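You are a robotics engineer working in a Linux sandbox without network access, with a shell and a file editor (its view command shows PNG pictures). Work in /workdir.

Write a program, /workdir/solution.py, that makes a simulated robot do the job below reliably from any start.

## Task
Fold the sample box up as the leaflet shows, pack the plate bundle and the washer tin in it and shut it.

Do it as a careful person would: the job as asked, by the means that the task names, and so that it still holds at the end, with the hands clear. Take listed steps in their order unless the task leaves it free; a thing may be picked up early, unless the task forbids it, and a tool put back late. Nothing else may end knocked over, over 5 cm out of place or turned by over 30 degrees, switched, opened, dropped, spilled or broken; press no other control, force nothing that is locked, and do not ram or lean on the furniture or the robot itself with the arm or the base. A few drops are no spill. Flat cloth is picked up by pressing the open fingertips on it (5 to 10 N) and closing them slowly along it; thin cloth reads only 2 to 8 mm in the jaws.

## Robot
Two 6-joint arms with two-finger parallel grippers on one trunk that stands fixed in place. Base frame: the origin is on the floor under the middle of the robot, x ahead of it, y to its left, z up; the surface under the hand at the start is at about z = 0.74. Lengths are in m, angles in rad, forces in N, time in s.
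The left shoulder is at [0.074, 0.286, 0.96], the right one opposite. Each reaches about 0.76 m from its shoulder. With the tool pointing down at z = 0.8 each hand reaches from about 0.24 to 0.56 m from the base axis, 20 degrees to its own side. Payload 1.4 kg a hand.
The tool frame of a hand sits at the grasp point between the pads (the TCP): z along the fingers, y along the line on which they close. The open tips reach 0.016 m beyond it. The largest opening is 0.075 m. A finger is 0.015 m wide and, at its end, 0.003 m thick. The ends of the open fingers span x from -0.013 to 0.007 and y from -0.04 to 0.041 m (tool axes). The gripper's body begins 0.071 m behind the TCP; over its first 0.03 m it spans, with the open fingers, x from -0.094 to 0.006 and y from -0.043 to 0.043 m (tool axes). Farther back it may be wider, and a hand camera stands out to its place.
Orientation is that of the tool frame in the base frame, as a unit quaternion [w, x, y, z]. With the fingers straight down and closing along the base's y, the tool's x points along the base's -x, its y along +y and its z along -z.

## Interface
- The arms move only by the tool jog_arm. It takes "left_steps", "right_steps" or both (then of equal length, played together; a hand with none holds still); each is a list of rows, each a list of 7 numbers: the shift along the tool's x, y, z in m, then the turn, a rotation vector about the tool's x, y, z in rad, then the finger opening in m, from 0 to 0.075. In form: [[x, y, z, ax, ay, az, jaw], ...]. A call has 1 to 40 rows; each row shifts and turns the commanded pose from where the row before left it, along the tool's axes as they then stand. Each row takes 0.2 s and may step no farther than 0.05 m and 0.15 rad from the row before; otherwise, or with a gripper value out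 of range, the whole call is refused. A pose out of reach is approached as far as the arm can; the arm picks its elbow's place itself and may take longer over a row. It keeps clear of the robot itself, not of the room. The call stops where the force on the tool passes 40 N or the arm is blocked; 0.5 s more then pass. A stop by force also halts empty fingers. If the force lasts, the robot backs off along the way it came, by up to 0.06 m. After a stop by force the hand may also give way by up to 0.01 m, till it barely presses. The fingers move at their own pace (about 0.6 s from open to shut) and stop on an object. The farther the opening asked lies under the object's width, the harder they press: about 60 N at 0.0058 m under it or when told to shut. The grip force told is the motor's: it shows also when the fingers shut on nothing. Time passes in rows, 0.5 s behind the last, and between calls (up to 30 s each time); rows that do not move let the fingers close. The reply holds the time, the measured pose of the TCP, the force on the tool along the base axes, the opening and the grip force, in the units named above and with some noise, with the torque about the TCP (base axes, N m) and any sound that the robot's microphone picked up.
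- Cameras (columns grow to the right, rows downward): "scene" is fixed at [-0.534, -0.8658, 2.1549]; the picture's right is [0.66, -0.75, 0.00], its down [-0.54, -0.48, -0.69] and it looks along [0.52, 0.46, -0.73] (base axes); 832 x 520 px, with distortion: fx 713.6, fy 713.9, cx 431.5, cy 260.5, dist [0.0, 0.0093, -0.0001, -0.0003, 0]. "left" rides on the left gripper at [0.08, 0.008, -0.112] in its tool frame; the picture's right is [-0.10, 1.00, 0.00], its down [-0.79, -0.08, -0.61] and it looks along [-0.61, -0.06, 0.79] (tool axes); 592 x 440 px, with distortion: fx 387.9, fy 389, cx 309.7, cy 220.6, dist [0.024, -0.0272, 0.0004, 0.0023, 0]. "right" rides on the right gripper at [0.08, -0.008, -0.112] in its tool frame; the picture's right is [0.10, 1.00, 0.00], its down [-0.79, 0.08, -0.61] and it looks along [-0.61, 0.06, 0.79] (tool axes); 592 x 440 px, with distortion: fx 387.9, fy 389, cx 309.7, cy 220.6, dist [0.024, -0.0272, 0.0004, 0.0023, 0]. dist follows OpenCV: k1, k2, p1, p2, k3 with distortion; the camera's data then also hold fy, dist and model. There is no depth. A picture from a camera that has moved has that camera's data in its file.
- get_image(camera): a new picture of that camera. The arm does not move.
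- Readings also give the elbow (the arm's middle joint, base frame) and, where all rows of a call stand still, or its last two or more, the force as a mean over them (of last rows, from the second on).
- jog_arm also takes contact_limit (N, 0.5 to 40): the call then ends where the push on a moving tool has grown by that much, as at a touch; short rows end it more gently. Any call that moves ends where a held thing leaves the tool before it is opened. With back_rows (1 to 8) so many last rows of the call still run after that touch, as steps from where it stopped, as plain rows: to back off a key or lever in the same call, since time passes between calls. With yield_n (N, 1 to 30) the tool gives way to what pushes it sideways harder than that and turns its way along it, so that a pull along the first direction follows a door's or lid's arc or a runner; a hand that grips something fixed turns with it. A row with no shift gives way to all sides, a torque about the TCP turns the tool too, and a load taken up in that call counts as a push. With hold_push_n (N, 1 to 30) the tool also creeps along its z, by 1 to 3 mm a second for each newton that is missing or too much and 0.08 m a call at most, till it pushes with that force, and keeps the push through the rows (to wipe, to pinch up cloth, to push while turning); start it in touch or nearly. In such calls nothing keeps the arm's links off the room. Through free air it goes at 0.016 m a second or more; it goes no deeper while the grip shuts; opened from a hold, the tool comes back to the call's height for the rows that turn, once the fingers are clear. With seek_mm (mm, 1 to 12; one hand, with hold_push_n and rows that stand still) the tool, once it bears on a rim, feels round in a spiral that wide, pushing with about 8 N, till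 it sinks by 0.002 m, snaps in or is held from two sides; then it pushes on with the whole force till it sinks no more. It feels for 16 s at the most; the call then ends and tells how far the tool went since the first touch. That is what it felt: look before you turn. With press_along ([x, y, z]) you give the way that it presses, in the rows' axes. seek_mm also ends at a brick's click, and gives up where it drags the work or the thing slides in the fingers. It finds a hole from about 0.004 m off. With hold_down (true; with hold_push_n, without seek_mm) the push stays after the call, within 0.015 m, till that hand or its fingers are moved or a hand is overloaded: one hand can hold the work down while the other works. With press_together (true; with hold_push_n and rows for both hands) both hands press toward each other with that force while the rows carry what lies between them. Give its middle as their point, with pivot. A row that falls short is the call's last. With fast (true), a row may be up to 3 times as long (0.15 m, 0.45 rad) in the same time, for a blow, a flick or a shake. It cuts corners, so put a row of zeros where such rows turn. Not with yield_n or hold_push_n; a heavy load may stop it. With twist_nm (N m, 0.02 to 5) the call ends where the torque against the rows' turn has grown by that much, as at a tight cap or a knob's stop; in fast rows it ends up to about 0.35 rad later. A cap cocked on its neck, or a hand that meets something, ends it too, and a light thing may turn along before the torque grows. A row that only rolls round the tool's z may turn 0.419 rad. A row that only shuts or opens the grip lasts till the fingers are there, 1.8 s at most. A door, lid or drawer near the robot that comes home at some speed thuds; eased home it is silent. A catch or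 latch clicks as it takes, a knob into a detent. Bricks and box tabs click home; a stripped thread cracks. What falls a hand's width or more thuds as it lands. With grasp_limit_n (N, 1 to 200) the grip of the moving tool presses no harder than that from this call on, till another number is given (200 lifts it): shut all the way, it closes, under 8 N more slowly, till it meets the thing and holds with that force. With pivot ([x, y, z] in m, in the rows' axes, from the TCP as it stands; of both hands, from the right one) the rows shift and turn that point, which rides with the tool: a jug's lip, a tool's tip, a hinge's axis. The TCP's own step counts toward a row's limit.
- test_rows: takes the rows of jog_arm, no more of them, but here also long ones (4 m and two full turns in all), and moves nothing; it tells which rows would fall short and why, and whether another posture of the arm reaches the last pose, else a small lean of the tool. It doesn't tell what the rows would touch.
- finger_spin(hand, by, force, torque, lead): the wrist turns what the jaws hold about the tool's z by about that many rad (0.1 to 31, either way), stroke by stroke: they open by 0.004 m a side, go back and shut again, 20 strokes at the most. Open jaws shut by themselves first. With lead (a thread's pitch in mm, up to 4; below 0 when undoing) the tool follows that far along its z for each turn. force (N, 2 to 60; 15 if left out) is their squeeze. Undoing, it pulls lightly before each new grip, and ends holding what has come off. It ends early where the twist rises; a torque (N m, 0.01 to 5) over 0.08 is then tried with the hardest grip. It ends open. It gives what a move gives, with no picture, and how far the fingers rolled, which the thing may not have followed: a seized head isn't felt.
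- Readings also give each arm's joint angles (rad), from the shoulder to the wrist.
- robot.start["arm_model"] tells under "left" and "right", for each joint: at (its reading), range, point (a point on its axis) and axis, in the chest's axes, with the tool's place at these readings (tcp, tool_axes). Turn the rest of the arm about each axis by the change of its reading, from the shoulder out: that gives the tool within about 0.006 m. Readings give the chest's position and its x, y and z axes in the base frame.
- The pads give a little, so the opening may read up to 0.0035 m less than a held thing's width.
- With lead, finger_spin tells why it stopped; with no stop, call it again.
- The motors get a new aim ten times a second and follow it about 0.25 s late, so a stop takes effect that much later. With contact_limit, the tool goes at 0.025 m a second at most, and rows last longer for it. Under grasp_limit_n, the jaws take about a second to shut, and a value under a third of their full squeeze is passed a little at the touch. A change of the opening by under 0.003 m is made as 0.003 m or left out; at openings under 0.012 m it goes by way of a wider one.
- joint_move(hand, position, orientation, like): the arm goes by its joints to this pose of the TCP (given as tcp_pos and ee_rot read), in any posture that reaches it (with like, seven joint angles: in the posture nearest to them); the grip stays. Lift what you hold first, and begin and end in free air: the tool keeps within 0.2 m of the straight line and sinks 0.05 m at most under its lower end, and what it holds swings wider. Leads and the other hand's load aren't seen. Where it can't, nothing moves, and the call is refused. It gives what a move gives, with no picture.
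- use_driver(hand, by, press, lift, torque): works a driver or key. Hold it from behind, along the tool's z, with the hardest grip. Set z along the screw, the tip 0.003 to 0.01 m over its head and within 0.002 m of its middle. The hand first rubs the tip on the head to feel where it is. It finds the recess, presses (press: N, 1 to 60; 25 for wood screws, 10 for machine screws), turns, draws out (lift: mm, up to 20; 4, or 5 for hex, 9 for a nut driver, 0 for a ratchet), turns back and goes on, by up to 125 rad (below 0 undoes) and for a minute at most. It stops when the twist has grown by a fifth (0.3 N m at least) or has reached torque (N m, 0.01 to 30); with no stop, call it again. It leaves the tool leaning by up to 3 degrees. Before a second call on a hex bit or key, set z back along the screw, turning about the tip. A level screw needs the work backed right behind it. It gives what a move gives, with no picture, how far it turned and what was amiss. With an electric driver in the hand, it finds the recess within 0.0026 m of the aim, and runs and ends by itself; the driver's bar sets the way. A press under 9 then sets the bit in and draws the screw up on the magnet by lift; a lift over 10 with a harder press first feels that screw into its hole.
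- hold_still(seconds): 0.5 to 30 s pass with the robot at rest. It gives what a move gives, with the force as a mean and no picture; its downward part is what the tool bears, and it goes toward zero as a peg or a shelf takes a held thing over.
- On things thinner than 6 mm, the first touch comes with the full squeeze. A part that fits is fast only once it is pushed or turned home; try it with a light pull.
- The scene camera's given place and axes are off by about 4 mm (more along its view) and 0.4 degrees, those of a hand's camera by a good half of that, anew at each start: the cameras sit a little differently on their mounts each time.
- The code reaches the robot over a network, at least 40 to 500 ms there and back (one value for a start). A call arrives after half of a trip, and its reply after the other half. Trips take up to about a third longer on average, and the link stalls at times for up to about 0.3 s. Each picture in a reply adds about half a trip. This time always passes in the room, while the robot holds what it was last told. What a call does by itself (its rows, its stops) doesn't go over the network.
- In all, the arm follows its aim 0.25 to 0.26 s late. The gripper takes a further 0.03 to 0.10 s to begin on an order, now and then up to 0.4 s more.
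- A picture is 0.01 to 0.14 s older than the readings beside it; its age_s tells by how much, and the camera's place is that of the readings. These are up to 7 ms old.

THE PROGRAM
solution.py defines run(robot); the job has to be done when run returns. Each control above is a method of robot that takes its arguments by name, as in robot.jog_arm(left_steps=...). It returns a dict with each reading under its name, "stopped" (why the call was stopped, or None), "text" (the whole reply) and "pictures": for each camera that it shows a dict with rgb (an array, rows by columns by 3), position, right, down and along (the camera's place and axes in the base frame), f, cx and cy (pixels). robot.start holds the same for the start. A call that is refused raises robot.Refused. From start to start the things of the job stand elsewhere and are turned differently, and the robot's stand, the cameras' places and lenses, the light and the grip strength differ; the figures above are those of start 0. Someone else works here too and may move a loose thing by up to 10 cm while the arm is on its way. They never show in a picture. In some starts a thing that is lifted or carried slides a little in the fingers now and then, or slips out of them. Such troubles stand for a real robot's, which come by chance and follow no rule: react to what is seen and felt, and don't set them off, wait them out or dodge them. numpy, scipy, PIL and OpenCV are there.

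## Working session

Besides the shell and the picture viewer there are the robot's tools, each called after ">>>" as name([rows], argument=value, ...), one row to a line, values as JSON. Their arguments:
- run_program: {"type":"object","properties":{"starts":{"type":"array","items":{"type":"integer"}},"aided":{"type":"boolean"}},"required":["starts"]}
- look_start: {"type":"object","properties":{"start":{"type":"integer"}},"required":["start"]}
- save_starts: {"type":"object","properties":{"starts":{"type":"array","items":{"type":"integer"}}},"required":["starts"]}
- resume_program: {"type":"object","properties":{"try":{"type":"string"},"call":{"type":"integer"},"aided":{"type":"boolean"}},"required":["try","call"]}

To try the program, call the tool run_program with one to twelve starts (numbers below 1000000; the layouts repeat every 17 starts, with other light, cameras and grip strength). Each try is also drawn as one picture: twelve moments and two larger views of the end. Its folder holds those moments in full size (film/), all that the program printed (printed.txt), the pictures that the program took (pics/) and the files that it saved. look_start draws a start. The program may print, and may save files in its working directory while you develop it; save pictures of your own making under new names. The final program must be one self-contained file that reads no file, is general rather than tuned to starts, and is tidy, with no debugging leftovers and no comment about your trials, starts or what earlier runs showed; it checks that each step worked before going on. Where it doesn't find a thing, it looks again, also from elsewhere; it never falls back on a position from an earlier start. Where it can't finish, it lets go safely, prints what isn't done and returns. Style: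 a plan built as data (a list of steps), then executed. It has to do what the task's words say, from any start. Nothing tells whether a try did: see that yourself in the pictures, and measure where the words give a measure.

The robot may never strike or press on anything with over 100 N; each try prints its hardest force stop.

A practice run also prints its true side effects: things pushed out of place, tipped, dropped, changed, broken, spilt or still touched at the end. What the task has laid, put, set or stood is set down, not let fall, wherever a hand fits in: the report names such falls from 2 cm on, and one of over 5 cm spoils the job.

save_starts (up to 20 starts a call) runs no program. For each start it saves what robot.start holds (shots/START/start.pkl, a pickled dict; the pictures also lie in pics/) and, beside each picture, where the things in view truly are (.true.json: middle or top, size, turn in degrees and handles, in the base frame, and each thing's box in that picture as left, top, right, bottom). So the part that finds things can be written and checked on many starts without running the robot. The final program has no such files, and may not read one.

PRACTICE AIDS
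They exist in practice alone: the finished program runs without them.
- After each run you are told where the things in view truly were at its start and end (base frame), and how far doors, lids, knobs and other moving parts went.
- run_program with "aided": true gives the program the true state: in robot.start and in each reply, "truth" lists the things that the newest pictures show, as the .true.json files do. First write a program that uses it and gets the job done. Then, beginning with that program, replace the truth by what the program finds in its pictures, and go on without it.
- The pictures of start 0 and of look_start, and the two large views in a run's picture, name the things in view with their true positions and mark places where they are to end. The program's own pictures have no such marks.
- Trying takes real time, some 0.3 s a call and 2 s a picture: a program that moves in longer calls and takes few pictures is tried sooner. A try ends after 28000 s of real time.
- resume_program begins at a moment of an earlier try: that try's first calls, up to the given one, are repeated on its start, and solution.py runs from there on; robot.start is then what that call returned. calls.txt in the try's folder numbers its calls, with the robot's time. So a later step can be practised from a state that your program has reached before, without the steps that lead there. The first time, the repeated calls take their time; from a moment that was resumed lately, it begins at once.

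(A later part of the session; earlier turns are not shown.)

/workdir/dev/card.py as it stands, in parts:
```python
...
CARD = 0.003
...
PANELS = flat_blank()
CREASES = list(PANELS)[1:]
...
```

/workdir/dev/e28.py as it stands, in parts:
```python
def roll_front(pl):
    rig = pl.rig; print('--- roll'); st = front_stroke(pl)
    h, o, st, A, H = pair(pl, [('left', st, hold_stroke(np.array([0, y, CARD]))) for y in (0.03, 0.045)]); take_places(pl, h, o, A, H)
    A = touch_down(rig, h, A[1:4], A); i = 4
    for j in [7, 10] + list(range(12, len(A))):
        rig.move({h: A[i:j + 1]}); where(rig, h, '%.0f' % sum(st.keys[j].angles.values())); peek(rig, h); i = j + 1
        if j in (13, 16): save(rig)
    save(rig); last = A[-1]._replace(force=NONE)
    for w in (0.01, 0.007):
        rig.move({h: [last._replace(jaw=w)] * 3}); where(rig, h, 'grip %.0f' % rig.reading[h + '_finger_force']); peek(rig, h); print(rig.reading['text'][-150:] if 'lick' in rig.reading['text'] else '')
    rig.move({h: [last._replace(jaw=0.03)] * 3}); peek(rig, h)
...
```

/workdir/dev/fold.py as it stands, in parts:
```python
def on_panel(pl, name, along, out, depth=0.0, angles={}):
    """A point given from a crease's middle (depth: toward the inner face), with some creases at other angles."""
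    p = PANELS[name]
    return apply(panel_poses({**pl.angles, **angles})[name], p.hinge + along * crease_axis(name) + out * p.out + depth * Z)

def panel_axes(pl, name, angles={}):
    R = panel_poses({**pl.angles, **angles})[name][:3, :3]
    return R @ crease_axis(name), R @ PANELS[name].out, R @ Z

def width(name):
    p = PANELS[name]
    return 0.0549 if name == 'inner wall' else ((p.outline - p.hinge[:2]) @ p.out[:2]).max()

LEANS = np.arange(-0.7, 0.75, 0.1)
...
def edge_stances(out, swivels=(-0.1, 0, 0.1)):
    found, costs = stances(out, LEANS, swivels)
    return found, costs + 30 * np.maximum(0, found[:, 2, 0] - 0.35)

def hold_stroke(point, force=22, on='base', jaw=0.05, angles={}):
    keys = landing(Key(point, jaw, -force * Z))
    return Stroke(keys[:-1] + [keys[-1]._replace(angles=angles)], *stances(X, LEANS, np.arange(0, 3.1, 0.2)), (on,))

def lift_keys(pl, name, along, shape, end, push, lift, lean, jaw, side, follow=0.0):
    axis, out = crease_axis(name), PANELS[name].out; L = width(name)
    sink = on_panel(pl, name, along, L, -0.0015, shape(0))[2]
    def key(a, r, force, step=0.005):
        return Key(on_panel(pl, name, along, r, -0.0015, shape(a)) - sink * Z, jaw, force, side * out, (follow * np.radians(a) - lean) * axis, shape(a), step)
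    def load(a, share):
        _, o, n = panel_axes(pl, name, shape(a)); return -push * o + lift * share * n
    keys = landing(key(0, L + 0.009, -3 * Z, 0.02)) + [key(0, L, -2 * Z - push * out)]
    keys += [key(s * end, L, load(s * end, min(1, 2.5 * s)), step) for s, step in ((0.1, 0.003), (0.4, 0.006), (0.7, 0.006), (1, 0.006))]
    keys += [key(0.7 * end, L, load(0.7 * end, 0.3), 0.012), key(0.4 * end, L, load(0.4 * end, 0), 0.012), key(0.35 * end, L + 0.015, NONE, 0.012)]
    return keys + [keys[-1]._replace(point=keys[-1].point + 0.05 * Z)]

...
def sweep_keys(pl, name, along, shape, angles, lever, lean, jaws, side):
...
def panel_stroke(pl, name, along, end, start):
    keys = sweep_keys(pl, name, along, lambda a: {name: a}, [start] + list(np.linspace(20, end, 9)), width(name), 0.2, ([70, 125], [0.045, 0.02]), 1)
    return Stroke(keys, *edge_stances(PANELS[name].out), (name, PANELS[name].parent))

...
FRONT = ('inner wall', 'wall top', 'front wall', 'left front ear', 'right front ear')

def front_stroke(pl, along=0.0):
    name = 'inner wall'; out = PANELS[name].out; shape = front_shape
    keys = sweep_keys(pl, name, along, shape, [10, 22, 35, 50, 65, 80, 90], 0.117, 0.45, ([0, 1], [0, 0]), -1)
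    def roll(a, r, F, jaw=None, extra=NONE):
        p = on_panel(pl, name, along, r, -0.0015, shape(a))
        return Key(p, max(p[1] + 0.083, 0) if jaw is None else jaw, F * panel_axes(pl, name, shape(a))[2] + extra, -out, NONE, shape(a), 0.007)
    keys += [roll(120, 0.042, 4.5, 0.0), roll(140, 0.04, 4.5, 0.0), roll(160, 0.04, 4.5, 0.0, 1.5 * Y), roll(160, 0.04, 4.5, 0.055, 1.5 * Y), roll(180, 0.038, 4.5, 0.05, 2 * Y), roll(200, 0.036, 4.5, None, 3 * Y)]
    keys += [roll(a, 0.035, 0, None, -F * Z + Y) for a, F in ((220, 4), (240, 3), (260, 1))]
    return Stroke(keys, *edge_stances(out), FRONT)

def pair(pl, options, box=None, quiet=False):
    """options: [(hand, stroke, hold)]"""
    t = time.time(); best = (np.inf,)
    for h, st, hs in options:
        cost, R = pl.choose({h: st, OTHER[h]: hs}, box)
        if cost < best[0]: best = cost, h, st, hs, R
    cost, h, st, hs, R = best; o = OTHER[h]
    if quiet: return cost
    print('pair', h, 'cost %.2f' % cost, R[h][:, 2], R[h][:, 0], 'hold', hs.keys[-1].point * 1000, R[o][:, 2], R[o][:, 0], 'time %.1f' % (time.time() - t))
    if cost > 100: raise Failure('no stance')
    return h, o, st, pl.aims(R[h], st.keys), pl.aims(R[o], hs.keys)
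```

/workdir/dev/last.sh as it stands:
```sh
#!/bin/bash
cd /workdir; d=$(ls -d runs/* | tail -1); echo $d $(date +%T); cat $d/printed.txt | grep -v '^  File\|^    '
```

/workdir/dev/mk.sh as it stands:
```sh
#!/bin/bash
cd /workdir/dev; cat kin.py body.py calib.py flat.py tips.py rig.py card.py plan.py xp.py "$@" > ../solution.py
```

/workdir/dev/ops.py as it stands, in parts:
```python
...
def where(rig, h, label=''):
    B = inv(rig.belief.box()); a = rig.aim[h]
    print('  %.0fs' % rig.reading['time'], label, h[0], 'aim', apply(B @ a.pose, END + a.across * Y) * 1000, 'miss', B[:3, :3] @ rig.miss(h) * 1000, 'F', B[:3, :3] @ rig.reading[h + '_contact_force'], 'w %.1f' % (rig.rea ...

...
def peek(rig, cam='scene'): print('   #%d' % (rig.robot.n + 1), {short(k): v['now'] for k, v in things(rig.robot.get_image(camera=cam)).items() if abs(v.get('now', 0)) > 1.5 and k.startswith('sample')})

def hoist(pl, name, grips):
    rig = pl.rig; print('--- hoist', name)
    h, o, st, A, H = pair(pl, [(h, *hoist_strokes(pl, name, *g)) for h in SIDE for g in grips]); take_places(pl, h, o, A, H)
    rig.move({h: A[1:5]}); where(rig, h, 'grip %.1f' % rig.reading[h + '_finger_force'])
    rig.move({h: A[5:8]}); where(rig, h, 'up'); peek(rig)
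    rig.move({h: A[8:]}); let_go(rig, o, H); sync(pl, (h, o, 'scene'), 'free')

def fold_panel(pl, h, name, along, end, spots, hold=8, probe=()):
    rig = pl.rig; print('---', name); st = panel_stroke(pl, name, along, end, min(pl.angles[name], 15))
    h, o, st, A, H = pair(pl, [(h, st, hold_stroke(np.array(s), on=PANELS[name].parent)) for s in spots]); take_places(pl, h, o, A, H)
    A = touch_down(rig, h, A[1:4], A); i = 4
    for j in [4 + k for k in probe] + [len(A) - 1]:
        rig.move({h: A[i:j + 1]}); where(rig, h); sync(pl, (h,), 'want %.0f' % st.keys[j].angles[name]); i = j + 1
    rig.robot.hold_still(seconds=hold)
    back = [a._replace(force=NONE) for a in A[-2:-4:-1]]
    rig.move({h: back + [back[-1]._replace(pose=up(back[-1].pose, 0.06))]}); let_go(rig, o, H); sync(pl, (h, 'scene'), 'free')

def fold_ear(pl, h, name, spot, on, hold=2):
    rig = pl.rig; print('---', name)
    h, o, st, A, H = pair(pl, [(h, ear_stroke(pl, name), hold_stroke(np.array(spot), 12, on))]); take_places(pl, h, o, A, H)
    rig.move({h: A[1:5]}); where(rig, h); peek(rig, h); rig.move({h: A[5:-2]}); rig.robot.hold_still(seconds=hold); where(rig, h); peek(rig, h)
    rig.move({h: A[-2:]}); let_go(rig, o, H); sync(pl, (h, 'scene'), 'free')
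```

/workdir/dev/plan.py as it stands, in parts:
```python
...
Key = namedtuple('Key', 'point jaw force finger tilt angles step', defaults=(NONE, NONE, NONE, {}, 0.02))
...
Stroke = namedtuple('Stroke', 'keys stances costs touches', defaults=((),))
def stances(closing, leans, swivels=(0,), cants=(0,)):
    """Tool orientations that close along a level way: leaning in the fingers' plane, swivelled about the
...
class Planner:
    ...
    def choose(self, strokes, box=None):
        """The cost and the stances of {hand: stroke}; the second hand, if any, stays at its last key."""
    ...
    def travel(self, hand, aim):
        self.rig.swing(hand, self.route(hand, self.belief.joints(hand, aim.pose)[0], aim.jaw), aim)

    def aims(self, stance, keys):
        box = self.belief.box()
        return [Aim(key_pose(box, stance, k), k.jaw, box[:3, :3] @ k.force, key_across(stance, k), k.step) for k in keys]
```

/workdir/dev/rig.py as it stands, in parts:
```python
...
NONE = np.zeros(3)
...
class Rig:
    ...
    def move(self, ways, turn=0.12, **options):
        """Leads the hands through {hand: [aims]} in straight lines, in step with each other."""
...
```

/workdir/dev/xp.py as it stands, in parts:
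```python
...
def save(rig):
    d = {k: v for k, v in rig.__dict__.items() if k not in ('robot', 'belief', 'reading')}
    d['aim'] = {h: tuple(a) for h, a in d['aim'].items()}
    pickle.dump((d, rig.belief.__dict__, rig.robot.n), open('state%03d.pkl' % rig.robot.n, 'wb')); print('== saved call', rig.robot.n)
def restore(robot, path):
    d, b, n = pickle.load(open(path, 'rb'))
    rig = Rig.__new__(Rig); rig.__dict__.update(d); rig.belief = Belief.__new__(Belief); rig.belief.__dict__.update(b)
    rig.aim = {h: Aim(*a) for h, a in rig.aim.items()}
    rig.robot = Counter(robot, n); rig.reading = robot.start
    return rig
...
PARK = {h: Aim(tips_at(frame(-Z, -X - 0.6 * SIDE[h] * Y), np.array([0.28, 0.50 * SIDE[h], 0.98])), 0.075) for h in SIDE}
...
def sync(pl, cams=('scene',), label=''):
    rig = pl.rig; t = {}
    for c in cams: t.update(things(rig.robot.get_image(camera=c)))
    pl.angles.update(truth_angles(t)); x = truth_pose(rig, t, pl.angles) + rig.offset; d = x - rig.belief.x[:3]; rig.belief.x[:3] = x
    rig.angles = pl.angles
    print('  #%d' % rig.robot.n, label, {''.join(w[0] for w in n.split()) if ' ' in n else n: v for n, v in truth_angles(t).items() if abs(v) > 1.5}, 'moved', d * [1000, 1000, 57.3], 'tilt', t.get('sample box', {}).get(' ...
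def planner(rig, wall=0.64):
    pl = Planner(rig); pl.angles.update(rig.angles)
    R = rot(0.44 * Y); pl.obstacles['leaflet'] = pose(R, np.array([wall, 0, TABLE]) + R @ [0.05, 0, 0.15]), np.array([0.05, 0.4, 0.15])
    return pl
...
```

>>> resume_program(try="039_start11", call=129, aided=true)

```text
start 11: the program ran to its end; ended at 481 s after 53 calls; force stops 0; side effects: sample box is still touched; sample box inner is still touched; picture: runs/040_start11/film.png
truly, at the start (base frame, m): sample box middle [0.434, 0.087, 0.741], turned -180.0 degrees; plate bundle middle [0.375, -0.301, 0.748], turned -54.0 degrees; sample box inside top [0.434, 0.085, 0.743], turned -180.0 degrees; washer tin middle [0.567, -0.323, 0.748], turned -119.0 degrees; folded work shirt middle [0.49, 0.546, 0.769], turned -89.0 degrees; sample box inner wall middle [0.434, 0.257, 0.741], turned to -0.0 degrees (shut 90.0, open 0.0); sample box right front ear middle [0.32, 0.194, 0.741], turned to -0.0 degrees (shut 90.0, open 0.0); folded work shirt middle [0.507, 0.551, 0.749], turned -91.0 degrees; sample box wall top middle [0.434, 0.227, 0.741], turned to -0.0 degrees (shut 90.0, open 0.0); sample box front wall middle [0.434, 0.196, 0.741], turned to -0.0 degrees (shut 90.0, open 0.0); top tool cabinet drawer middle [-0.1, -0.717, 0.872], slid to 0.0 (shut 0.0, open 0.375); sample box lid flap middle [0.435, -0.226, 0.741], turned to 0.0 degrees (shut 90.0, open 0.0); sample box right side middle [0.32, 0.087, 0.741], turned to -0.0 degrees (shut 90.0, open 0.0); sample box left front ear middle [0.548, 0.195, 0.741], turned to -0.0 degrees (shut 90.0, open 0.0); second tool cabinet drawer middle [-0.1, -0.717, 0.779], slid to 0.0 (shut 0.0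, open 0.375); sample box right lid wing middle [0.331, -0.13, 0.741], turned to 0.0 degrees (shut 90.0, open 0.0)
truly, at the end (base frame, m): sample box middle [0.395, 0.088, 0.741], turned -177.0 degrees; plate bundle middle [0.375, -0.301, 0.748], turned -54.0 degrees; washer tin middle [0.567, -0.323, 0.748], turned -119.0 degrees; sample box wall top middle [0.391, 0.159, 0.798], turned to 51.5 degrees (shut 90.0, open 0.0); sample box inner wall middle [0.393, 0.129, 0.802], turned to 25.0 degrees (shut 90.0, open 0.0); sample box left front ear middle [0.465, 0.148, 0.773], turned to 136.0 degrees (shut 90.0, open 0.0); sample box front wall middle [0.391, 0.165, 0.769], turned to 97.7 degrees (shut 90.0, open 0.0); sample box back wall middle [0.4, -0.021, 0.741], turned to 0.2 degrees (shut 90.0, open 0.0); sample box left back ear middle [0.463, 0.011, 0.775], turned to 85.9 degrees (shut 90.0, open 0.0); sample box right back ear middle [0.334, 0.004, 0.775], turned to 85.2 degrees (shut 90.0, open 0.0); sample box left side middle [0.488, 0.092, 0.768], turned to 76.2 degrees (shut 90.0, open 0.0); sample box right side middle [0.302, 0.083, 0.768], turned to 76.3 degrees (shut 90.0, open 0.0); sample box right front ear middle [0.319, 0.141, 0.773], turned to 135.9 degrees (shut 90.0, open 0.0); sample box lid middle [0.406, -0.125, 0.742], turned to -0.2 degrees (shut 90.0, open 0.0); sample box left lid wing middle [0.509, -0.123, 0.742], turned to 1.1 degrees (shut 90.0, open 0.0); sample box right lid wing middle [0.303, -0.134, 0.742], turned to 1.2 degrees (shut 90.0, open 0.0)
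truly, parts that move: sample box inner wall turns from 90 (shut) to 0 (open) degrees: -0 at the start, -0 to 30.9 on the way, 25 at the end; sample box right front ear turns from 90 (shut) to 0 (open) degrees: -0 at the start, -0.9 to 148.8 on the way, 135.9 at the end; sample box wall top turns from 90 (shut) to 0 (open) degrees: -0 at the start, -0 to 51.5 on the way, 51.5 at the end; sample box front wall turns from 90 (shut) to 0 (open) degrees: -0 at the start, -3.9 to 98.4 on the way, 97.7 at the end; top tool cabinet drawer slides from 0 (shut) to 375 (open) mm: 0 at the start, 0 to 0 on the way, 0 at the end; sample box lid flap turns from 90 (shut) to 0 (open) degrees: 0 at the start, 0 to 0 on the way, 0 at the end; sample box right side turns from 90 (shut) to 0 (open) degrees: -0 at the start, -0 to 89.3 on the way, 76.3 at the end; sample box left front ear turns from 90 (shut) to 0 (open) degrees: -0 at the start, -1.1 to 159.5 on the way, 136 at the end
rbe': 85.2, 'lbe': 85.9, 'fw': 85.6, 'ls': 68.2, 'rfe': 88.3, 'rs': 75.9, 'lfe': 90.6}
  459s 140 l aim [ -0.  -49.1  94.7] miss [-0.1  8.9  2.5] F [-0.5 -1.8  3.6] w 0.0 lag 14mm 3deg
   #162 {'iw': 13.6, 'wt': 26.6, 'lbe': 85.9, 'rbe': 85.2, 'fw': 97.0, 'rfe': 125.1, 'ls': 68.2, 'lfe': 110.6, 'rs': 74.8}
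  461s 160 l aim [  0.  -40.7  82.4] miss [ 0.9  9.3 -0.3] F [ 0.  -1.5  3.4] w 0.0 lag 14mm 3deg
   #164 {'iw': 13.5, 'wt': 44.0, 'lbe': 85.9, 'rbe': 85.2, 'fw': 98.3, 'rfe': 130.9, 'lfe': 122.4, 'ls': 70.3, 'rs': 73.9}
== saved call 164
  463s 160 l aim [ -0.  -40.7  82.4] miss [ 1.2 11.7  1. ] F [-0.7 -0.3  1.9] w 55.3 lag 17mm 3deg
   #166 {'iw': 11.6, 'wt': 47.0, 'fw': 98.3, 'lbe': 85.9, 'rbe': 85.2, 'rfe': 127.5, 'lfe': 123.5, 'ls': 70.7, 'rs': 72.9}
  466s 180 l aim [ -0.  -38.9  68.1] miss [ 1.  11.3  7.9] F [ 2.5 -2.5  7.6] w 49.0 lag 31mm 5deg
   #168 {'iw': 15.5, 'wt': 51.2, 'fw': 98.1, 'lbe': 85.9, 'rbe': 85.2, 'rfe': 127.7, 'lfe': 128.1, 'ls': 73.4, 'rs': 73.7}
  468s 200 l aim [ -0.  -41.9  54.8] miss [-0.7 11.8 17.6] F [ 8.5 -4.4 17.1] w 41.0 lag 39mm 6deg
   #170 {'iw': 21.7, 'wt': 48.8, 'fw': 98.3, 'lbe': 85.9, 'rbe': 85.2, 'rfe': 129.8, 'lfe': 130.0, 'ls': 74.4, 'rs': 74.6}
== saved call 170
  470s 220 l aim [ -0.  -47.8  43.3] miss [-0.9 17.1 23.3] F [11.5 -6.  24. ] w 34.7 lag 46mm 7deg
   #172 {'iw': 28.1, 'wt': 45.8, 'fw': 98.4, 'lbe': 85.9, 'rbe': 85.2, 'rfe': 131.4, 'lfe': 131.7, 'ls': 75.2, 'rs': 75.5}
  471s 240 l aim [ -0.  -56.4  34. ] miss [-4.3 24.7 30.6] F [13.9 -5.5 26.3] w 26.7 lag 50mm 7deg
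   #174 {'iw': 30.9, 'wt': 45.3, 'fw': 98.1, 'lbe': 85.9, 'rbe': 85.2, 'rfe': 132.7, 'lfe': 133.1, 'ls': 76.0, 'rs': 76.3}
  473s 260 l aim [ -0.  -67.5  28.3] miss [-34.7  24.4  40.3] F [ 0.2 -1.7 10.1] w 15.6 lag 57mm 10deg
   #176 {'iw': 25.5, 'wt': 51.1, 'fw': 97.7, 'lfe': 136.0, 'lbe': 85.9, 'rbe': 85.2, 'ls': 76.3, 'rs': 76.4, 'rfe': 136.0}
== saved call 176
  475s grip 0 l aim [ -0.  -67.5  28.3] miss [-38.9  19.   39.9] F [ 1.2 -0.9  8.4] w 9.5 lag 56mm 11deg
   #178 {'iw': 25.5, 'wt': 51.1, 'fw': 97.7, 'lfe': 136.0, 'lbe': 85.9, 'rbe': 85.2, 'ls': 76.3, 'rs': 76.3, 'rfe': 135.9}

  478s grip 0 l aim [ -0.  -67.5  28.3] miss [-40.1  17.9  39.5] F [ 0.2 -1.2  8.8] w 7.0 lag 56mm 10deg
   #180 {'wt': 51.4, 'iw': 25.0, 'lfe': 135.9, 'fw': 97.7, 'lbe': 85.9, 'rbe': 85.2, 'ls': 76.2, 'rs': 76.3, 'rfe': 135.7}

   #182 {'wt': 51.5, 'iw': 25.0, 'lfe': 136.0, 'fw': 97.7, 'lbe': 85.9, 'rbe': 85.2, 'ls': 76.2, 'rs': 76.3, 'rfe': 135.9}
```

```bash
cd /workdir; dev/last.sh | head -42; ls runs/040_start11/pics | tail -30 | tr '\n' ' '
```

```text
runs/040_start11 00:11:38
--- left front ear
pair left cost 1.47 [ 0.1 -0.1 -1. ] [0.4 0.9 0. ] hold [  0. 110.   3.] [ 0.1 -0.1 -1. ] [ 0.6 -0.8  0.1] time 0.6
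  373s hold r aim [ -0.  110.    3.8] miss [ 0.7  0.3 -0.2] F [ 1.9 -0.  13.7] w 50.0 lag 49mm 7deg
  377s  l aim [ -59.4 -107.8   16. ] miss [ 5.3 -2.6 -1. ] F [-3.  -0.9 -0.4] w 0.0 lag 8mm 1deg
   #134 {'lfe': 60.4, 'lbe': 86.1, 'rbe': 85.4, 'ls': 89.7, 'rfe': 85.1, 'rs': 75.9}
  381s  l aim [-64.6 -43.7  16. ] miss [-4.6  0.1  0.1] F [ 1.3 -1.4 -1.5] w 0.0 lag 6mm 1deg
   #137 {'lfe': 159.5, 'ls': 69.1, 'rbe': 85.3, 'lbe': 86.0, 'rfe': 85.1, 'rs': 75.9}
  #141 free {'rs': 75.9, 'rfe': 85.1, 'rbe': 85.3, 'ls': 68.2, 'lfe': 91.4, 'lbe': 86.0} moved [ 0.1 -0.1 -0. ] tilt 0
== saved call 141
--- hoist front wall
pair right cost 0.14 [ 0.  -0.5 -0.9] [ 0.   0.9 -0.5] hold [   0.  -113.6    3. ] [ 0.1  0.2 -1. ] [0.3 0.9 0.2] time 1.3
  406s hold l aim [   0.  -113.6    4.6] miss [ 1.7  2.  -0.4] F [ 0.6  1.1 22.4] w 29.9 lag 57mm 11deg
  408s grip 59.9 r aim [94.1 45.  32.8] miss [ 0.6 -0.4  0.2] F [2.2 2.6 4.1] w 2.0 lag 4mm 0deg
  412s up r aim [ 94.1   3.  101.6] miss [ 1.2 -1.1 -1.4] F [ 1.7  3.6 -2.7] w 2.0 lag 7mm 1deg
   #147 {'fw': 35.5, 'rbe': 85.3, 'rs': 76.3, 'lfe': 90.6, 'rfe': 84.4, 'bw': -2.0, 'ls': 68.2, 'lbe': 86.0}
  #152 free {'fw': 6.7, 'rs': 75.9, 'rfe': 84.4, 'rbe': 85.3, 'ls': 68.2, 'lfe': 90.6, 'lbe': 85.9} moved [0. 0. 0.] tilt 0
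== saved call 152
--- roll
pair left cost 1.40 [-0.6  0.  -0.8] [ 0.8  0.  -0.6] hold [ 0. 45.  3.] [ 0.3 -0.4 -0.9] [-0.5  0.7 -0.5] time 14.4
  445s hold r aim [-0. 45.  4.] miss [0.6 0.3 1.1] F [ 2.1  1.1 23.6] w 49.8 lag 95mm 13deg
  down l 4.2
  452s 50 l aim [   0.  -155.1   89.6] miss [ 2.3 -0.8 -0.7] F [-1.1 -1.3 -0.8] w 0.0 lag 8mm 2deg
   #158 {'iw': 7.6, 'wt': 8.5, 'rbe': 85.2, 'lbe': 85.9, 'fw': 43.5, 'ls': 68.2, 'rs': 75.9, 'rfe': 84.4, 'lfe': 90.6}
  456s 90 l aim [ -0.  -83.1 111.6] miss [-0.4  2.   1.7] F [ 0.5 -1.5  0.4] w 0.0 lag 5mm 1deg
   #160 {'iw': 7.0, 'wt': 7.7, 'rbe': 85.2, 'lbe': 85.9, 'fw': 85.6, 'ls': 68.2, 'rfe': 88.3, 'rs': 75.9, 'lfe': 90.6}
  459s 140 l aim [ -0.  -49.1  94.7] miss [-0.1  8.9  2.5] F [-0.5 -1.8  3.6] w 0.0 lag 14mm 3deg
   #162 {'iw': 13.6, 'wt': 26.6, 'lbe': 85.9, 'rbe': 85.2, 'fw': 97.0, 'rfe': 125.1, 'ls': 68.2, 'lfe': 110.6, 'rs': 74.8}
  461s 160 l aim [  0.  -40.7  82.4] miss [ 0.9  9.3 -0.3] F [ 0.  -1.5  3.4] w 0.0 lag 14mm 3deg
   #164 {'iw': 13.5, 'wt': 44.0, 'lbe': 85.9, 'rbe': 85.2, 'fw': 98.3, 'rfe': 130.9, 'lfe': 122.4, 'ls': 70.3, 'rs': 73.9}
== saved call 164
  463s 160 l aim [ -0.  -40.7  82.4] miss [ 1.2 11.7  1. ] F [-0.7 -0.3  1.9] w 55.3 lag 17mm 3deg
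   #166 {'iw': 11.6, 'wt': 47.0, 'fw': 98.3, 'lbe': 85.9, 'rbe': 85.2, 'rfe': 127.5, 'lfe': 123.5, 'ls': 70.7, 'rs': 72.9}
  466s 180 l aim [ -0.  -38.9  68.1] miss [ 1.  11.3  7.9] F [ 2.5 -2.5  7.6] w 49.0 lag 31mm 5deg
   #168 {'iw': 15.5, 'wt': 51.2, 'fw': 98.1, 'lbe': 85.9, 'rbe': 85.2, 'rfe': 127.7, 'lfe': 128.1, 'ls': 73.4, 'rs': 73.7}
  468s 200 l aim [ -0.  -41.9  54.8] miss [-0.7 11.8 17.6] F [ 8.5 -4.4 17.1] w 41.0 lag 39mm 6deg
   #170 {'iw': 21.7, 'wt': 48.8, 'fw': 98.3, 'lbe': 85.9, 'rbe': 85.2, 'rfe': 129.8, 'lfe': 130.0, 'ls': 74.4, 'rs': 74.6}
== saved call 170
  470s 220 l aim [ -0.  -47.8  43.3] miss [-0.9 17.1 23.3] F [11.5 -6.  24. ] w 34.7 lag 46mm 7deg
   #172 {'iw': 28.1, 'wt': 45.8, 'fw': 98.4, 'lbe': 85.9, 'rbe': 85.2, 'rfe': 131.4, 'lfe': 131.7, 'ls': 75.2, 'rs': 75.5}
  471s 240 l aim [ -0.  -56.4  34. ] miss [-4.3 24.7 30.6] F [13.9 -5.5 26.3] w 26.7 lag 50mm 7deg
   #174 {'iw': 30.9, 'wt': 45.3, 'fw': 98.1, 'lbe': 85.9, 'rbe': 85.2, 'rfe': 132.7, 'lfe': 133.1, 'ls': 76.0, 'rs': 76.3}
196_left.json 196_left.png 197_scene.json 197_scene.png 204_left.json 204_left.png 206_left.json 206_left.png 208_left.json 208_left.png 210_left.json 210_left.png 212_left.json 212_left.png 214_left.json 214_left.png 216_left.json 216_left.png 219_left.json 219_left.png 221_left.json 221_left.png 223_left.json 223_left.png 225_left.json 225_left.png 227_left.json 227_left.png 229_left.json 229_left.png 
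```

View /workdir/runs/040_start11/film.png

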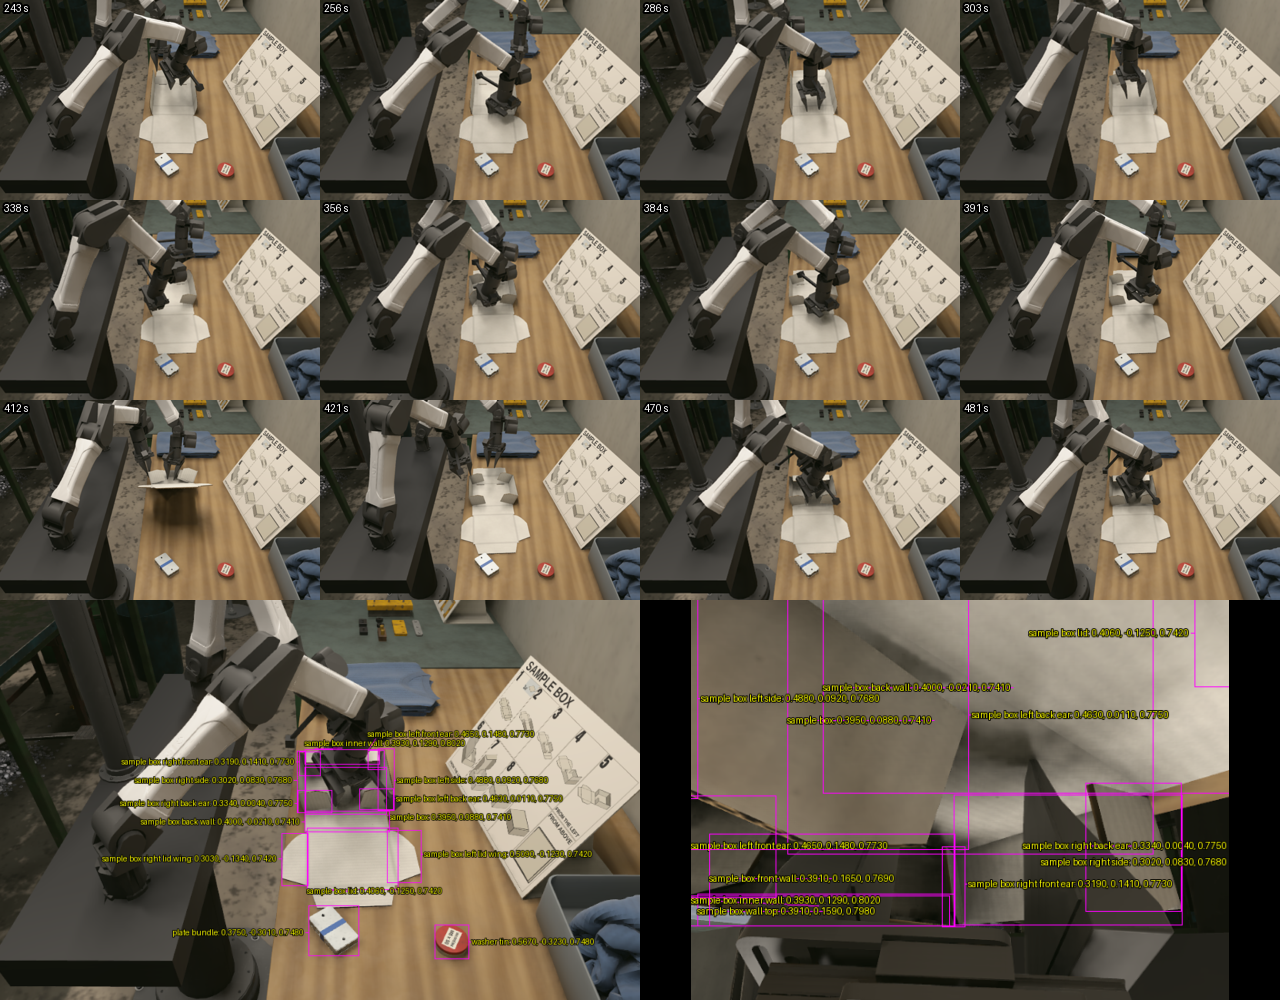

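```bash
cd /workdir/dev; python3 - <<'E'
s=open('fold.py').read()
s=s.replace('''def lift_keys(''','''def upright_stroke(pl, name, along, force=14):
    """Pinches a wall, sets it upright and presses the box down by it."""
    shape = {name: 90}; point = on_panel(pl, name, along, width(name) - 0.022, 0, shape)
    keys = [Key(point + 0.065 * Z, 0.06), Key(point, 0.06), Key(point, 0.03), Key(point, 0.015), Key(point, 0.001, angles=shape), Key(point, 0.001, angles=shape),
            Key(point, 0.001, -force * Z, angles=shape)]
    return Stroke(keys, *stances(PANELS[name].out, LEANS), (name,))

def lift_keys(''')
old=s[s.index('def front_stroke'):s.index('def pair')]
new='''def front_stroke(pl, along=0.0):
    name = 'inner wall'; out = PANELS[name].out; shape = front_shape
    keys = sweep_keys(pl, name, along, shape, [10, 22, 35, 50, 65, 80, 90], 0.117, 0.45, ([0, 1], [0, 0]), -1)
    def roll(a, r, F, jaw=None, extra=NONE):
        p = on_panel(pl, name, along, r, -0.0015, shape(a))
        return Key(p, max(p[1] + 0.088, 0) if jaw is None else jaw, F * panel_axes(pl, name, shape(a))[2] + extra, -out, NONE, shape(a), 0.007)
    keys += [roll(120, 0.042, 3.5, 0.0), roll(140, 0.04, 3.5, 0.0), roll(160, 0.04, 4, 0.0), roll(160, 0.04, 4, 0.055), roll(180, 0.038, 4.5, 0.055, Y), roll(200, 0.036, 4.5, None, 2 * Y)]
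    keys += [roll(a, 0.035, 0, None, -F * Z + Y) for a, F in ((220, 4), (240, 3), (260, 1))]
    return Stroke(keys, *edge_stances(out), FRONT)

'''
s=s.replace(old,new); open('fold.py','w').write(s)
s=open('e28.py').read()
s=s.replace("[('left', st, hold_stroke(np.array([0, y, CARD]))) for y in (0.03, 0.045)]","[('left', st, upright_stroke(pl, 'right side', -0.045))]")
s=s.replace("st = front_stroke(pl)","st = front_stroke(pl, 0.015)")
s=s[:s.index('def run')]+'''def nudge(pl, h, name, along):
    rig = pl.rig; st = upright_stroke(pl, name, along, 0); cost, R = pl.choose({h: st}); A = pl.aims(R[h], st.keys); print('nudge cost %.2f' % cost)
    pl.travel(h, A[0]); rig.move({h: A[1:]}); where(rig, h); peek(rig, h); rig.move({h: [A[2], A[1], A[0]]}); sync(pl, (h, 'scene'))
def run(robot):
    rig = restore(robot, '/workdir/runs/040_start11/state152.pkl'); pl = planner(rig, 0.66)
    pl.travel('right', PARK['right']); nudge(pl, 'left', 'left side', -0.03); save(rig)
    roll_front(pl)
'''
open('e28.py','w').write(s)
E
./mk.sh fold.py ops.py e28.py
```

```text
(no output)
```

>>> resume_program(try="040_start11", call=152, aided=true)

```text
start 11: the program ran to its end; ended at 490 s after 37 calls; force stops 0; side effects: sample box inner is still touched; sample box right side is still touched; picture: runs/041_start11/film.png
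truly, at the start (base frame, m): sample box middle [0.434, 0.087, 0.741], turned -180.0 degrees; plate bundle middle [0.375, -0.301, 0.748], turned -54.0 degrees; sample box inside top [0.434, 0.085, 0.743], turned -180.0 degrees; washer tin middle [0.567, -0.323, 0.748], turned -119.0 degrees; folded work shirt middle [0.49, 0.546, 0.769], turned -89.0 degrees; sample box inner wall middle [0.434, 0.257, 0.741], turned to -0.0 degrees (shut 90.0, open 0.0); sample box right front ear middle [0.32, 0.194, 0.741], turned to -0.0 degrees (shut 90.0, open 0.0); folded work shirt middle [0.507, 0.551, 0.749], turned -91.0 degrees; sample box wall top middle [0.434, 0.227, 0.741], turned to -0.0 degrees (shut 90.0, open 0.0); sample box front wall middle [0.434, 0.196, 0.741], turned to -0.0 degrees (shut 90.0, open 0.0); top tool cabinet drawer middle [-0.1, -0.717, 0.872], slid to 0.0 (shut 0.0, open 0.375); sample box lid flap middle [0.435, -0.226, 0.741], turned to 0.0 degrees (shut 90.0, open 0.0); sample box right side middle [0.32, 0.087, 0.741], turned to -0.0 degrees (shut 90.0, open 0.0); sample box left front ear middle [0.548, 0.195, 0.741], turned to -0.0 degrees (shut 90.0, open 0.0); second tool cabinet drawer middle [-0.1, -0.717, 0.779], slid to 0.0 (shut 0.0, open 0.375); sample box right lid wing middle [0.331, -0.13, 0.741], turned to 0.0 degrees (shut 90.0, open 0.0)
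truly, at the end (base frame, m): sample box middle [0.398, 0.089, 0.741], turned -177.0 degrees; plate bundle middle [0.375, -0.301, 0.748], turned -54.0 degrees; sample box inside top [0.399, 0.088, 0.743], turned -177.0 degrees; washer tin middle [0.567, -0.323, 0.748], turned -119.0 degrees; sample box wall top middle [0.395, 0.171, 0.799], turned to 37.3 degrees (shut 90.0, open 0.0); sample box inner wall middle [0.396, 0.151, 0.782], turned to 101.6 degrees (shut 90.0, open 0.0); sample box front wall middle [0.395, 0.172, 0.769], turned to 87.6 degrees (shut 90.0, open 0.0); sample box right back ear middle [0.345, 0.006, 0.769], turned to 85.1 degrees (shut 90.0, open 0.0); sample box left front ear middle [0.454, 0.171, 0.771], turned to 89.3 degrees (shut 90.0, open 0.0); sample box right side middle [0.312, 0.085, 0.769], turned to 89.5 degrees (shut 90.0, open 0.0); sample box right front ear middle [0.337, 0.165, 0.769], turned to 89.5 degrees (shut 90.0, open 0.0); sample box left side middle [0.487, 0.093, 0.769], turned to 86.3 degrees (shut 90.0, open 0.0); sample box back wall middle [0.404, -0.02, 0.741], turned to 0.1 degrees (shut 90.0, open 0.0); sample box left back ear middle [0.461, 0.012, 0.771], turned to 85.8 degrees (shut 90.0, open 0.0); sample box right lid wing middle [0.305, -0.132, 0.742], turned to 1.2 degrees (shut 90.0, open 0.0); sample box lid middle [0.408, -0.124, 0.742], turned to -0.1 degrees (shut 90.0, open 0.0)
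truly, parts that move: sample box inner wall turns from 90 (shut) to 0 (open) degrees: -0 at the start, -0 to 109 on the way, 101.6 at the end; sample box right front ear turns from 90 (shut) to 0 (open) degrees: -0 at the start, -0 to 91 on the way, 89.5 at the end; sample box wall top turns from 90 (shut) to 0 (open) degrees: -0 at the start, -0 to 45.1 on the way, 37.3 at the end; sample box front wall turns from 90 (shut) to 0 (open) degrees: -0 at the start, -0.1 to 90.5 on the way, 87.6 at the end; top tool cabinet drawer slides from 0 (shut) to 375 (open) mm: 0 at the start, 0 to 0 on the way, 0 at the end; sample box lid flap turns from 90 (shut) to 0 (open) degrees: 0 at the start, 0 to 0 on the way, 0 at the end; sample box right side turns from 90 (shut) to 0 (open) degrees: -0 at the start, -0 to 89.5 on the way, 89.5 at the end; sample box left front ear turns from 90 (shut) to 0 (open) degrees: -0 at the start, -0 to 159.5 on the way, 89.3 at the end
   #167 {'iw': 6.8, 'rbe': 85.1, 'rs': 89.5, 'wt': 7.6, 'fw': 85.2, 'lfe': 90.5, 'rfe': 89.3, 'ls': 79.9, 'lbe': 85.8}
  468s 140 l aim [-15.  -49.1  89.9] miss [-0.9  0.2  1.3] F [ 1.1 -2.   1.8] w 0.0 lag 14mm 2deg
   #169 {'iw': 13.5, 'rbe': 85.1, 'rs': 89.5, 'wt': 33.0, 'fw': 90.5, 'lfe': 94.5, 'rfe': 90.2, 'ls': 79.9, 'lbe': 85.8}
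  470s 160 l aim [-15.  -40.7  77.6] miss [-0.5  0.6  1.5] F [ 1.  -2.1  4.4] w 0.0 lag 13mm 1deg
   #171 {'iw': 20.3, 'rbe': 85.1, 'rs': 89.5, 'wt': 44.8, 'fw': 90.5, 'lfe': 96.7, 'rfe': 90.2, 'ls': 80.1, 'lbe': 85.8}
== saved call 171
  473s 160 l aim [-15.  -40.7  77.6] miss [-0.4  7.7 -1. ] F [ 2.1 -0.6  1.8] w 54.6 lag 7mm 1deg
   #173 {'iw': 28.7, 'wt': 45.1, 'rbe': 85.1, 'rs': 89.5, 'fw': 89.4, 'lfe': 94.7, 'rfe': 89.6, 'ls': 80.5, 'lbe': 85.8}
  475s 180 l aim [-15.  -38.9  63.3] miss [-1.   8.4 -0.2] F [-0.8  1.9  4.4] w 54.6 lag 15mm 2deg
   #175 {'iw': 48.0, 'wt': 42.8, 'rbe': 85.1, 'rs': 89.5, 'fw': 88.6, 'lfe': 92.9, 'rfe': 89.5, 'ls': 80.9, 'lbe': 85.8}
  477s 200 l aim [-15.  -41.9  50. ] miss [-0.4  6.   9.8] F [1.6 0.5 7.3] w 46.9 lag 23mm 3deg
   #177 {'iw': 48.5, 'wt': 43.5, 'rbe': 85.1, 'rs': 89.5, 'fw': 90.3, 'lfe': 95.3, 'rfe': 89.9, 'ls': 81.5, 'lbe': 85.8}
== saved call 177
  478s 220 l aim [-15.  -47.8  38.5] miss [-0.1  5.1 20.1] F [-1.  -0.4 14.8] w 41.0 lag 31mm 1deg
   #179 {'iw': 50.5, 'wt': 43.7, 'rbe': 85.1, 'fw': 90.5, 'rs': 89.4, 'lfe': 95.4, 'rfe': 90.1, 'ls': 81.8, 'lbe': 85.8}
  480s 240 l aim [-15.  -56.4  29.3] miss [ 0.   4.  26.2] F [ 0.4  0.4 14. ] w 32.5 lag 34mm 1deg
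   #181 {'wt': 39.4, 'iw': 63.7, 'rbe': 85.1, 'fw': 90.5, 'rs': 89.4, 'lfe': 94.3, 'rfe': 90.5, 'ls': 82.1, 'lbe': 85.8}
  482s 260 l aim [-15.  -67.5  23.5] miss [ 0.7  4.5 32.3] F [-0.5 -0.7 16.5] w 21.6 lag 35mm 0deg
   #183 {'wt': 35.0, 'iw': 75.9, 'rbe': 85.1, 'fw': 90.5, 'rs': 89.4, 'lfe': 93.4, 'rfe': 90.7, 'ls': 82.3, 'lbe': 85.8}
== saved call 183
  485s grip 20 l aim [-15.  -67.5  23.5] miss [ 0.5  0.9 32.1] F [ 1.3 -1.4 16.3] w 13.6 lag 34mm 1deg
   #185 {'wt': 27.2, 'iw': 97.9, 'rbe': 85.1, 'fw': 90.5, 'rs': 89.4, 'lfe': 92.0, 'rfe': 91.0, 'ls': 83.1, 'lbe': 85.8}

  487s grip 37 l aim [-15.  -67.5  23.5] miss [ 1.   0.3 32. ] F [ 0.9 -2.3 15.7] w 11.1 lag 33mm 1deg
   #187 {'wt': 24.3, 'iw': 109.0, 'fw': 90.5, 'rbe': 85.1, 'rs': 89.4, 'lfe': 91.3, 'rfe': 91.0, 'ls': 83.9, 'lbe': 85.8}

   #189 {'wt': 37.3, 'iw': 101.6, 'fw': 87.6, 'rbe': 85.1, 'lfe': 89.3, 'rs': 89.5, 'rfe': 89.5, 'ls': 86.3, 'lbe': 85.8}
```

```bash
cd /workdir; dev/last.sh | head -22
```

```text
runs/041_start11 00:15:05
nudge cost 0.00
  436s  l aim [-86.5 -30.   34.8] miss [ 0.7  0.6 -0.1] F [ 0.9 -0.1  0.3] w 2.0 lag 4mm 0deg
   #156 {'ls': 89.8, 'lfe': 90.6, 'lbe': 85.9, 'fw': 7.2, 'rfe': 84.4, 'rs': 75.9, 'rbe': 85.1}
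  #159  {'fw': 7.2, 'rs': 75.9, 'rfe': 84.4, 'rbe': 85.1, 'ls': 80.3, 'lfe': 90.6, 'lbe': 85.9} moved [ 0.3  0.7 -0.2] tilt 0
== saved call 159
--- roll
pair left cost 0.12 [-0.  0. -1.] [ 1.  0. -0.] hold [86.5 45.  34.8] [ 0.  -0.5 -0.9] [ 0.   0.9 -0.5] time 0.4
  454s hold r aim [86.5 45.  35.8] miss [-2.2 -2.2 -1. ] F [ 1.2  1.5 12. ] w 2.0 lag 70mm 13deg
  down l 0.5
  461s 50 l aim [ -15.  -155.1   85. ] miss [ 1.  -1.3 -0.7] F [ 0.4 -1.9 -2. ] w 0.0 lag 10mm 2deg
   #165 {'iw': 7.1, 'rbe': 85.1, 'rs': 89.5, 'wt': 7.9, 'fw': 43.8, 'lfe': 90.5, 'rfe': 86.2, 'lbe': 85.8, 'ls': 79.9}
  465s 90 l aim [-15.  -83.1 107. ] miss [-0.9  1.   1.4] F [-1.5 -0.5  0.2] w 0.0 lag 6mm 1deg
   #167 {'iw': 6.8, 'rbe': 85.1, 'rs': 89.5, 'wt': 7.6, 'fw': 85.2, 'lfe': 90.5, 'rfe': 89.3, 'ls': 79.9, 'lbe': 85.8}
  468s 140 l aim [-15.  -49.1  89.9] miss [-0.9  0.2  1.3] F [ 1.1 -2.   1.8] w 0.0 lag 14mm 2deg
   #169 {'iw': 13.5, 'rbe': 85.1, 'rs': 89.5, 'wt': 33.0, 'fw': 90.5, 'lfe': 94.5, 'rfe': 90.2, 'ls': 79.9, 'lbe': 85.8}
  470s 160 l aim [-15.  -40.7  77.6] miss [-0.5  0.6  1.5] F [ 1.  -2.1  4.4] w 0.0 lag 13mm 1deg
   #171 {'iw': 20.3, 'rbe': 85.1, 'rs': 89.5, 'wt': 44.8, 'fw': 90.5, 'lfe': 96.7, 'rfe': 90.2, 'ls': 80.1, 'lbe': 85.8}
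== saved call 171
  473s 160 l aim [-15.  -40.7  77.6] miss [-0.4  7.7 -1. ] F [ 2.1 -0.6  1.8] w 54.6 lag 7mm 1deg
   #173 {'iw': 28.7, 'wt': 45.1, 'rbe': 85.1, 'rs': 89.5, 'fw': 89.4, 'lfe': 94.7, 'rfe': 89.6, 'ls': 80.5, 'lbe': 85.8}
  475s 180 l aim [-15.  -38.9  63.3] miss [-1.   8.4 -0.2] F [-0.8  1.9  4.4] w 54.6 lag 15mm 2deg
```

```bash
cd /workdir/dev; cat e27.py; head -30 ../runs/037_start11/printed.txt | cut -c1-200; cat off1.py | head -30
```

```text
def run(robot):
    rig = restore(robot, '/workdir/runs/036_start11/state043.pkl'); pl = planner(rig, 0.66)
    fold_panel(pl, 'left', 'left side', -0.03, 142, [(0.01, 0.04, 0.003), (0.02, 0.06, 0.003)], probe=(2,)); save(rig)
    hoist(pl, 'right side', 'left side', (-0.03, 0, 0.03)); save(rig)
    assert min(pl.angles['left side'], pl.angles['right side']) > 5
    fold_panel(pl, 'left', 'right side', 0.03, 142, [(-0.01, 0.04, 0.003)], probe=(2,)); save(rig)
    assert min(pl.angles['left side'], pl.angles['right side']) > 60
    for n in ('left front ear', 'right front ear'): fold_ear(pl, 'left', n, (0, 0.11, 0.003), 'back wall'); save(rig)
    for n in ('left back ear', 'right back ear'): fold_ear(pl, 'right', n, (0, -0.11, 0.003), 'front wall'); save(rig)
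--- left side
pair left cost 0.21 [-0.   0.3 -1. ] [-0.1  1.   0.3] hold [20. 60.  3.] [-0.2  0.1 -1. ] [-0.9  0.4  0.2] time 1.8
  135s hold r aim [20.  60.   4.6] miss [1.7 0.8 0.5] F [ 0.3  0.  23.1] w 50.0 lag 96mm 16deg
  down l -1.0
  140s  l aim [-131.5  -30.    28.4] miss [ 2.   2.5 -2.4] F [-5.4 -0.7 -2.2] w 45.4 lag 27mm 6deg
  #49 want 35 {'ls': 36.9} moved [-0.1  0.1  0.1] tilt 0
  145s  l aim [-53.4 -29.8  30.7] miss [-3.6  2.4  3.2] F [-4.5  0.5  3.3] w 20.1 lag 33mm 6deg
  #51 want 142 {'ls': 134.9} moved [-0.  0.  0.] tilt 0
  #56 free {'ls': 79.7} moved [-0. -0. -0.] tilt 0
== saved call 56
--- hoist right side
pair left cost 0.04 [ 0.   0.3 -1. ] [0.  1.  0.3] hold [107.5 -30.    3. ] [ 0. -0. -1.] [-0.7  0.7 -0. ] time 1.6
  173s hold r aim [107.5 -30.    3. ] miss [-0.5  0.7  1.9] F [ 1.8  2.7 22.2] w 29.9 lag 80mm 9deg
  176s grip 59.6 l aim [-92.1 -30.   34.6] miss [ 2.2  0.7 -1.6] F [1.1 0.8 0.7] w 2.0 lag 2mm 0deg
  180s up l aim [-39.9 -30.  133.5] miss [ 1.6  0.1 -1.8] F [-1.4  0.3 -1.8] w 2.0 lag 10mm 2deg
   #62 {'rs': 34.2, 'ls': 79.8, 'fw': 1.9, 'bw': 4.4, 'rlw': 9.8}
  #67 free {'rs': 10.6, 'ls': 78.6} moved [0.4 0.7 0.3] tilt 0
== saved call 67
--- right side
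pair left cost 0.28 [ 0.   0.3 -1. ] [0.1 1.  0.3] hold [-10.  40.   3.] [ 0.3 -0.4 -0.9] [-0.5  0.7 -0.5] time 3.5
  via park
  216s hold r aim [-10.  40.   4.] miss [ 0.2 -0.2  0.8] F [ 1.6  1.2 23.9] w 50.0 lag 98mm 13deg
  down l -0.7
  221s  l aim [131.5 -30.   28.8] miss [ 1.6 -4.2 -2.5] F [ 3.7 -1.7 -2.4] w 45.4 lag 45mm 9deg
  #74 want 35 {'rs': 40.7, 'ls': 78.6} moved [ 0.1  0.  -0.1] tilt 0
  226s  l aim [ 53.4 -29.9  31. ] miss [ 7.  -2.4  3.7] F [ 4.2 -1.7  4.9] w 20.2 lag 22mm 5deg
  #76 want 142 {'rs': 136.8, 'rfe': -4.3, 'rbe': -4.3, 'ls': 78.6} moved [0.1 0.  0. ] tilt 0
  #81 free {'rs': 81.1, 'ls': 78.6} moved [ 0.1 -0.   0. ] tilt 0
== saved call 81
--- left front ear
import sys
src=''.join(open('/workdir/dev/%s.py'%f).read() for f in 'kin body calib flat tips rig card plan xp fold'.split()); exec(src)
class R: start=pickle.load(open('/workdir/shots/0/start.pkl','rb')); Refused=Exception
rig=Rig(R); rig.angles={}; pl=planner(rig,0.7)
def costs(x,y,yaw):
    rig.belief.place(x,y,np.radians(yaw)); out=[]
    pl.angles=dict.fromkeys(CREASES,0.0)
    out.append(pair(pl,[('left',panel_stroke(pl,'left side',-0.03,140)[0])],[((0.01,0.04,0.003),0)],quiet=True))
    pl.angles['left side']=80
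    out.append(pair(pl,[('left',panel_stroke(pl,'right side',0.03,140)[0])],[((-0.01,0.04,0.003),0)],quiet=True))
    pl.angles['right side']=80
    for n in ('left front ear','right front ear'): out.append(pair(pl,[('left',ear_stroke(pl,n))],[((0,0.11,0.003),0)],12,'back wall',quiet=True))
    for n in ('left back ear','right back ear'): out.append(pair(pl,[('right',ear_stroke(pl,n))],[((0,-0.11,0.003),0)],12,'front wall',quiet=True))
    for n in CREASES:
        if 'ear' in n: pl.angles[n]=88
    out.append(pair(pl,[('left',front_stroke(pl)[0])],[((0,0.03,0.003),0)],quiet=True))
    pl.angles.update({'front wall':90,'wall top':90,'inner wall':90,'left side':90,'right side':90})
    out.append(pair(pl,[('right',panel_stroke(pl,'left wing',0.03,175)[0])],[((0.0,0.17,0.003),0)],on='lid',quiet=True))
    out.append(pair(pl,[('right',panel_stroke(pl,'right wing',-0.03,175)[0])],[((0.0,0.17,0.003),0)],on='lid',quiet=True))
    out.append(pair(pl,[('right',panel_stroke(pl,'flap',0,175)[0])],[((0.0,0.18,0.003),0)],on='lid',quiet=True))
    return np.array(out)
for a in sys.argv[1:]:
    t=time.time(); print(a,costs(*map(float,a.split(','))),'%.0fs'%(time.time()-t),flush=True)
```

```bash
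cd /workdir/dev; python3 - <<'E'
s=open('ops.py').read()
s=s.replace("[(h, st, hold_stroke(np.array(s), on=PANELS[name].parent)) for s in spots]","[(h, st, hold_stroke(np.array([x, y, CARD]), on=on, angles={name: end})) for x, y, on in spots]")
s=s.replace("hold=8, probe","hold=2, probe")
e=open('e28.py').read()
s+='\n'+e[:e.index('def run')]
open('ops.py','w').write(s)
s=open('fold.py').read()
s=s.replace("np.linspace(20, end, 9)","np.linspace(20, end, 11)")
open('fold.py','w').write(s)
open('e29.py','w').write('''def run(robot):
    rig = restore(robot, '/workdir/runs/036_start11/state043.pkl'); pl = planner(rig, 0.66)
    fold_panel(pl, 'left', 'left side', -0.03, 170, [(0.02, 0.06, 'base'), (0.02, 0.11, 'back wall')]); save(rig)
    hoist(pl, 'right side', [('left side', a, (b, 0.021)) for a, b in ((-0.03, -0.03), (-0.03, 0), (0.03, 0.03))]); save(rig)
    assert min(pl.angles['left side'], pl.angles['right side']) > 5
    fold_panel(pl, 'left', 'right side', 0.03, 170, [(-0.02, 0.06, 'base'), (0, 0.11, 'back wall')]); save(rig)
    assert min(pl.angles['left side'], pl.angles['right side']) > 60
    for n in ('left front ear', 'right front ear'): fold_ear(pl, 'left', n, (0, 0.11, 0.003), 'back wall'); save(rig)
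    for n in ('left back ear', 'right back ear'): fold_ear(pl, 'right', n, (0, -0.11, 0.003), 'front wall'); save(rig)
    assert min(pl.angles[n] for n in CREASES if 'ear' in n) > 60; hoist(pl, 'front wall', [('right side', -0.045, (0, 0.032)), ('left side', 0.045, (0, 0.032))]); save(rig)
    assert pl.angles['front wall'] > 4
    pl.travel('right', PARK['right']); nudge(pl, 'left', 'left side', -0.03); save(rig)
    roll_front(pl)
''')
E
./mk.sh fold.py ops.py e29.py
```

```text
(no output)
```

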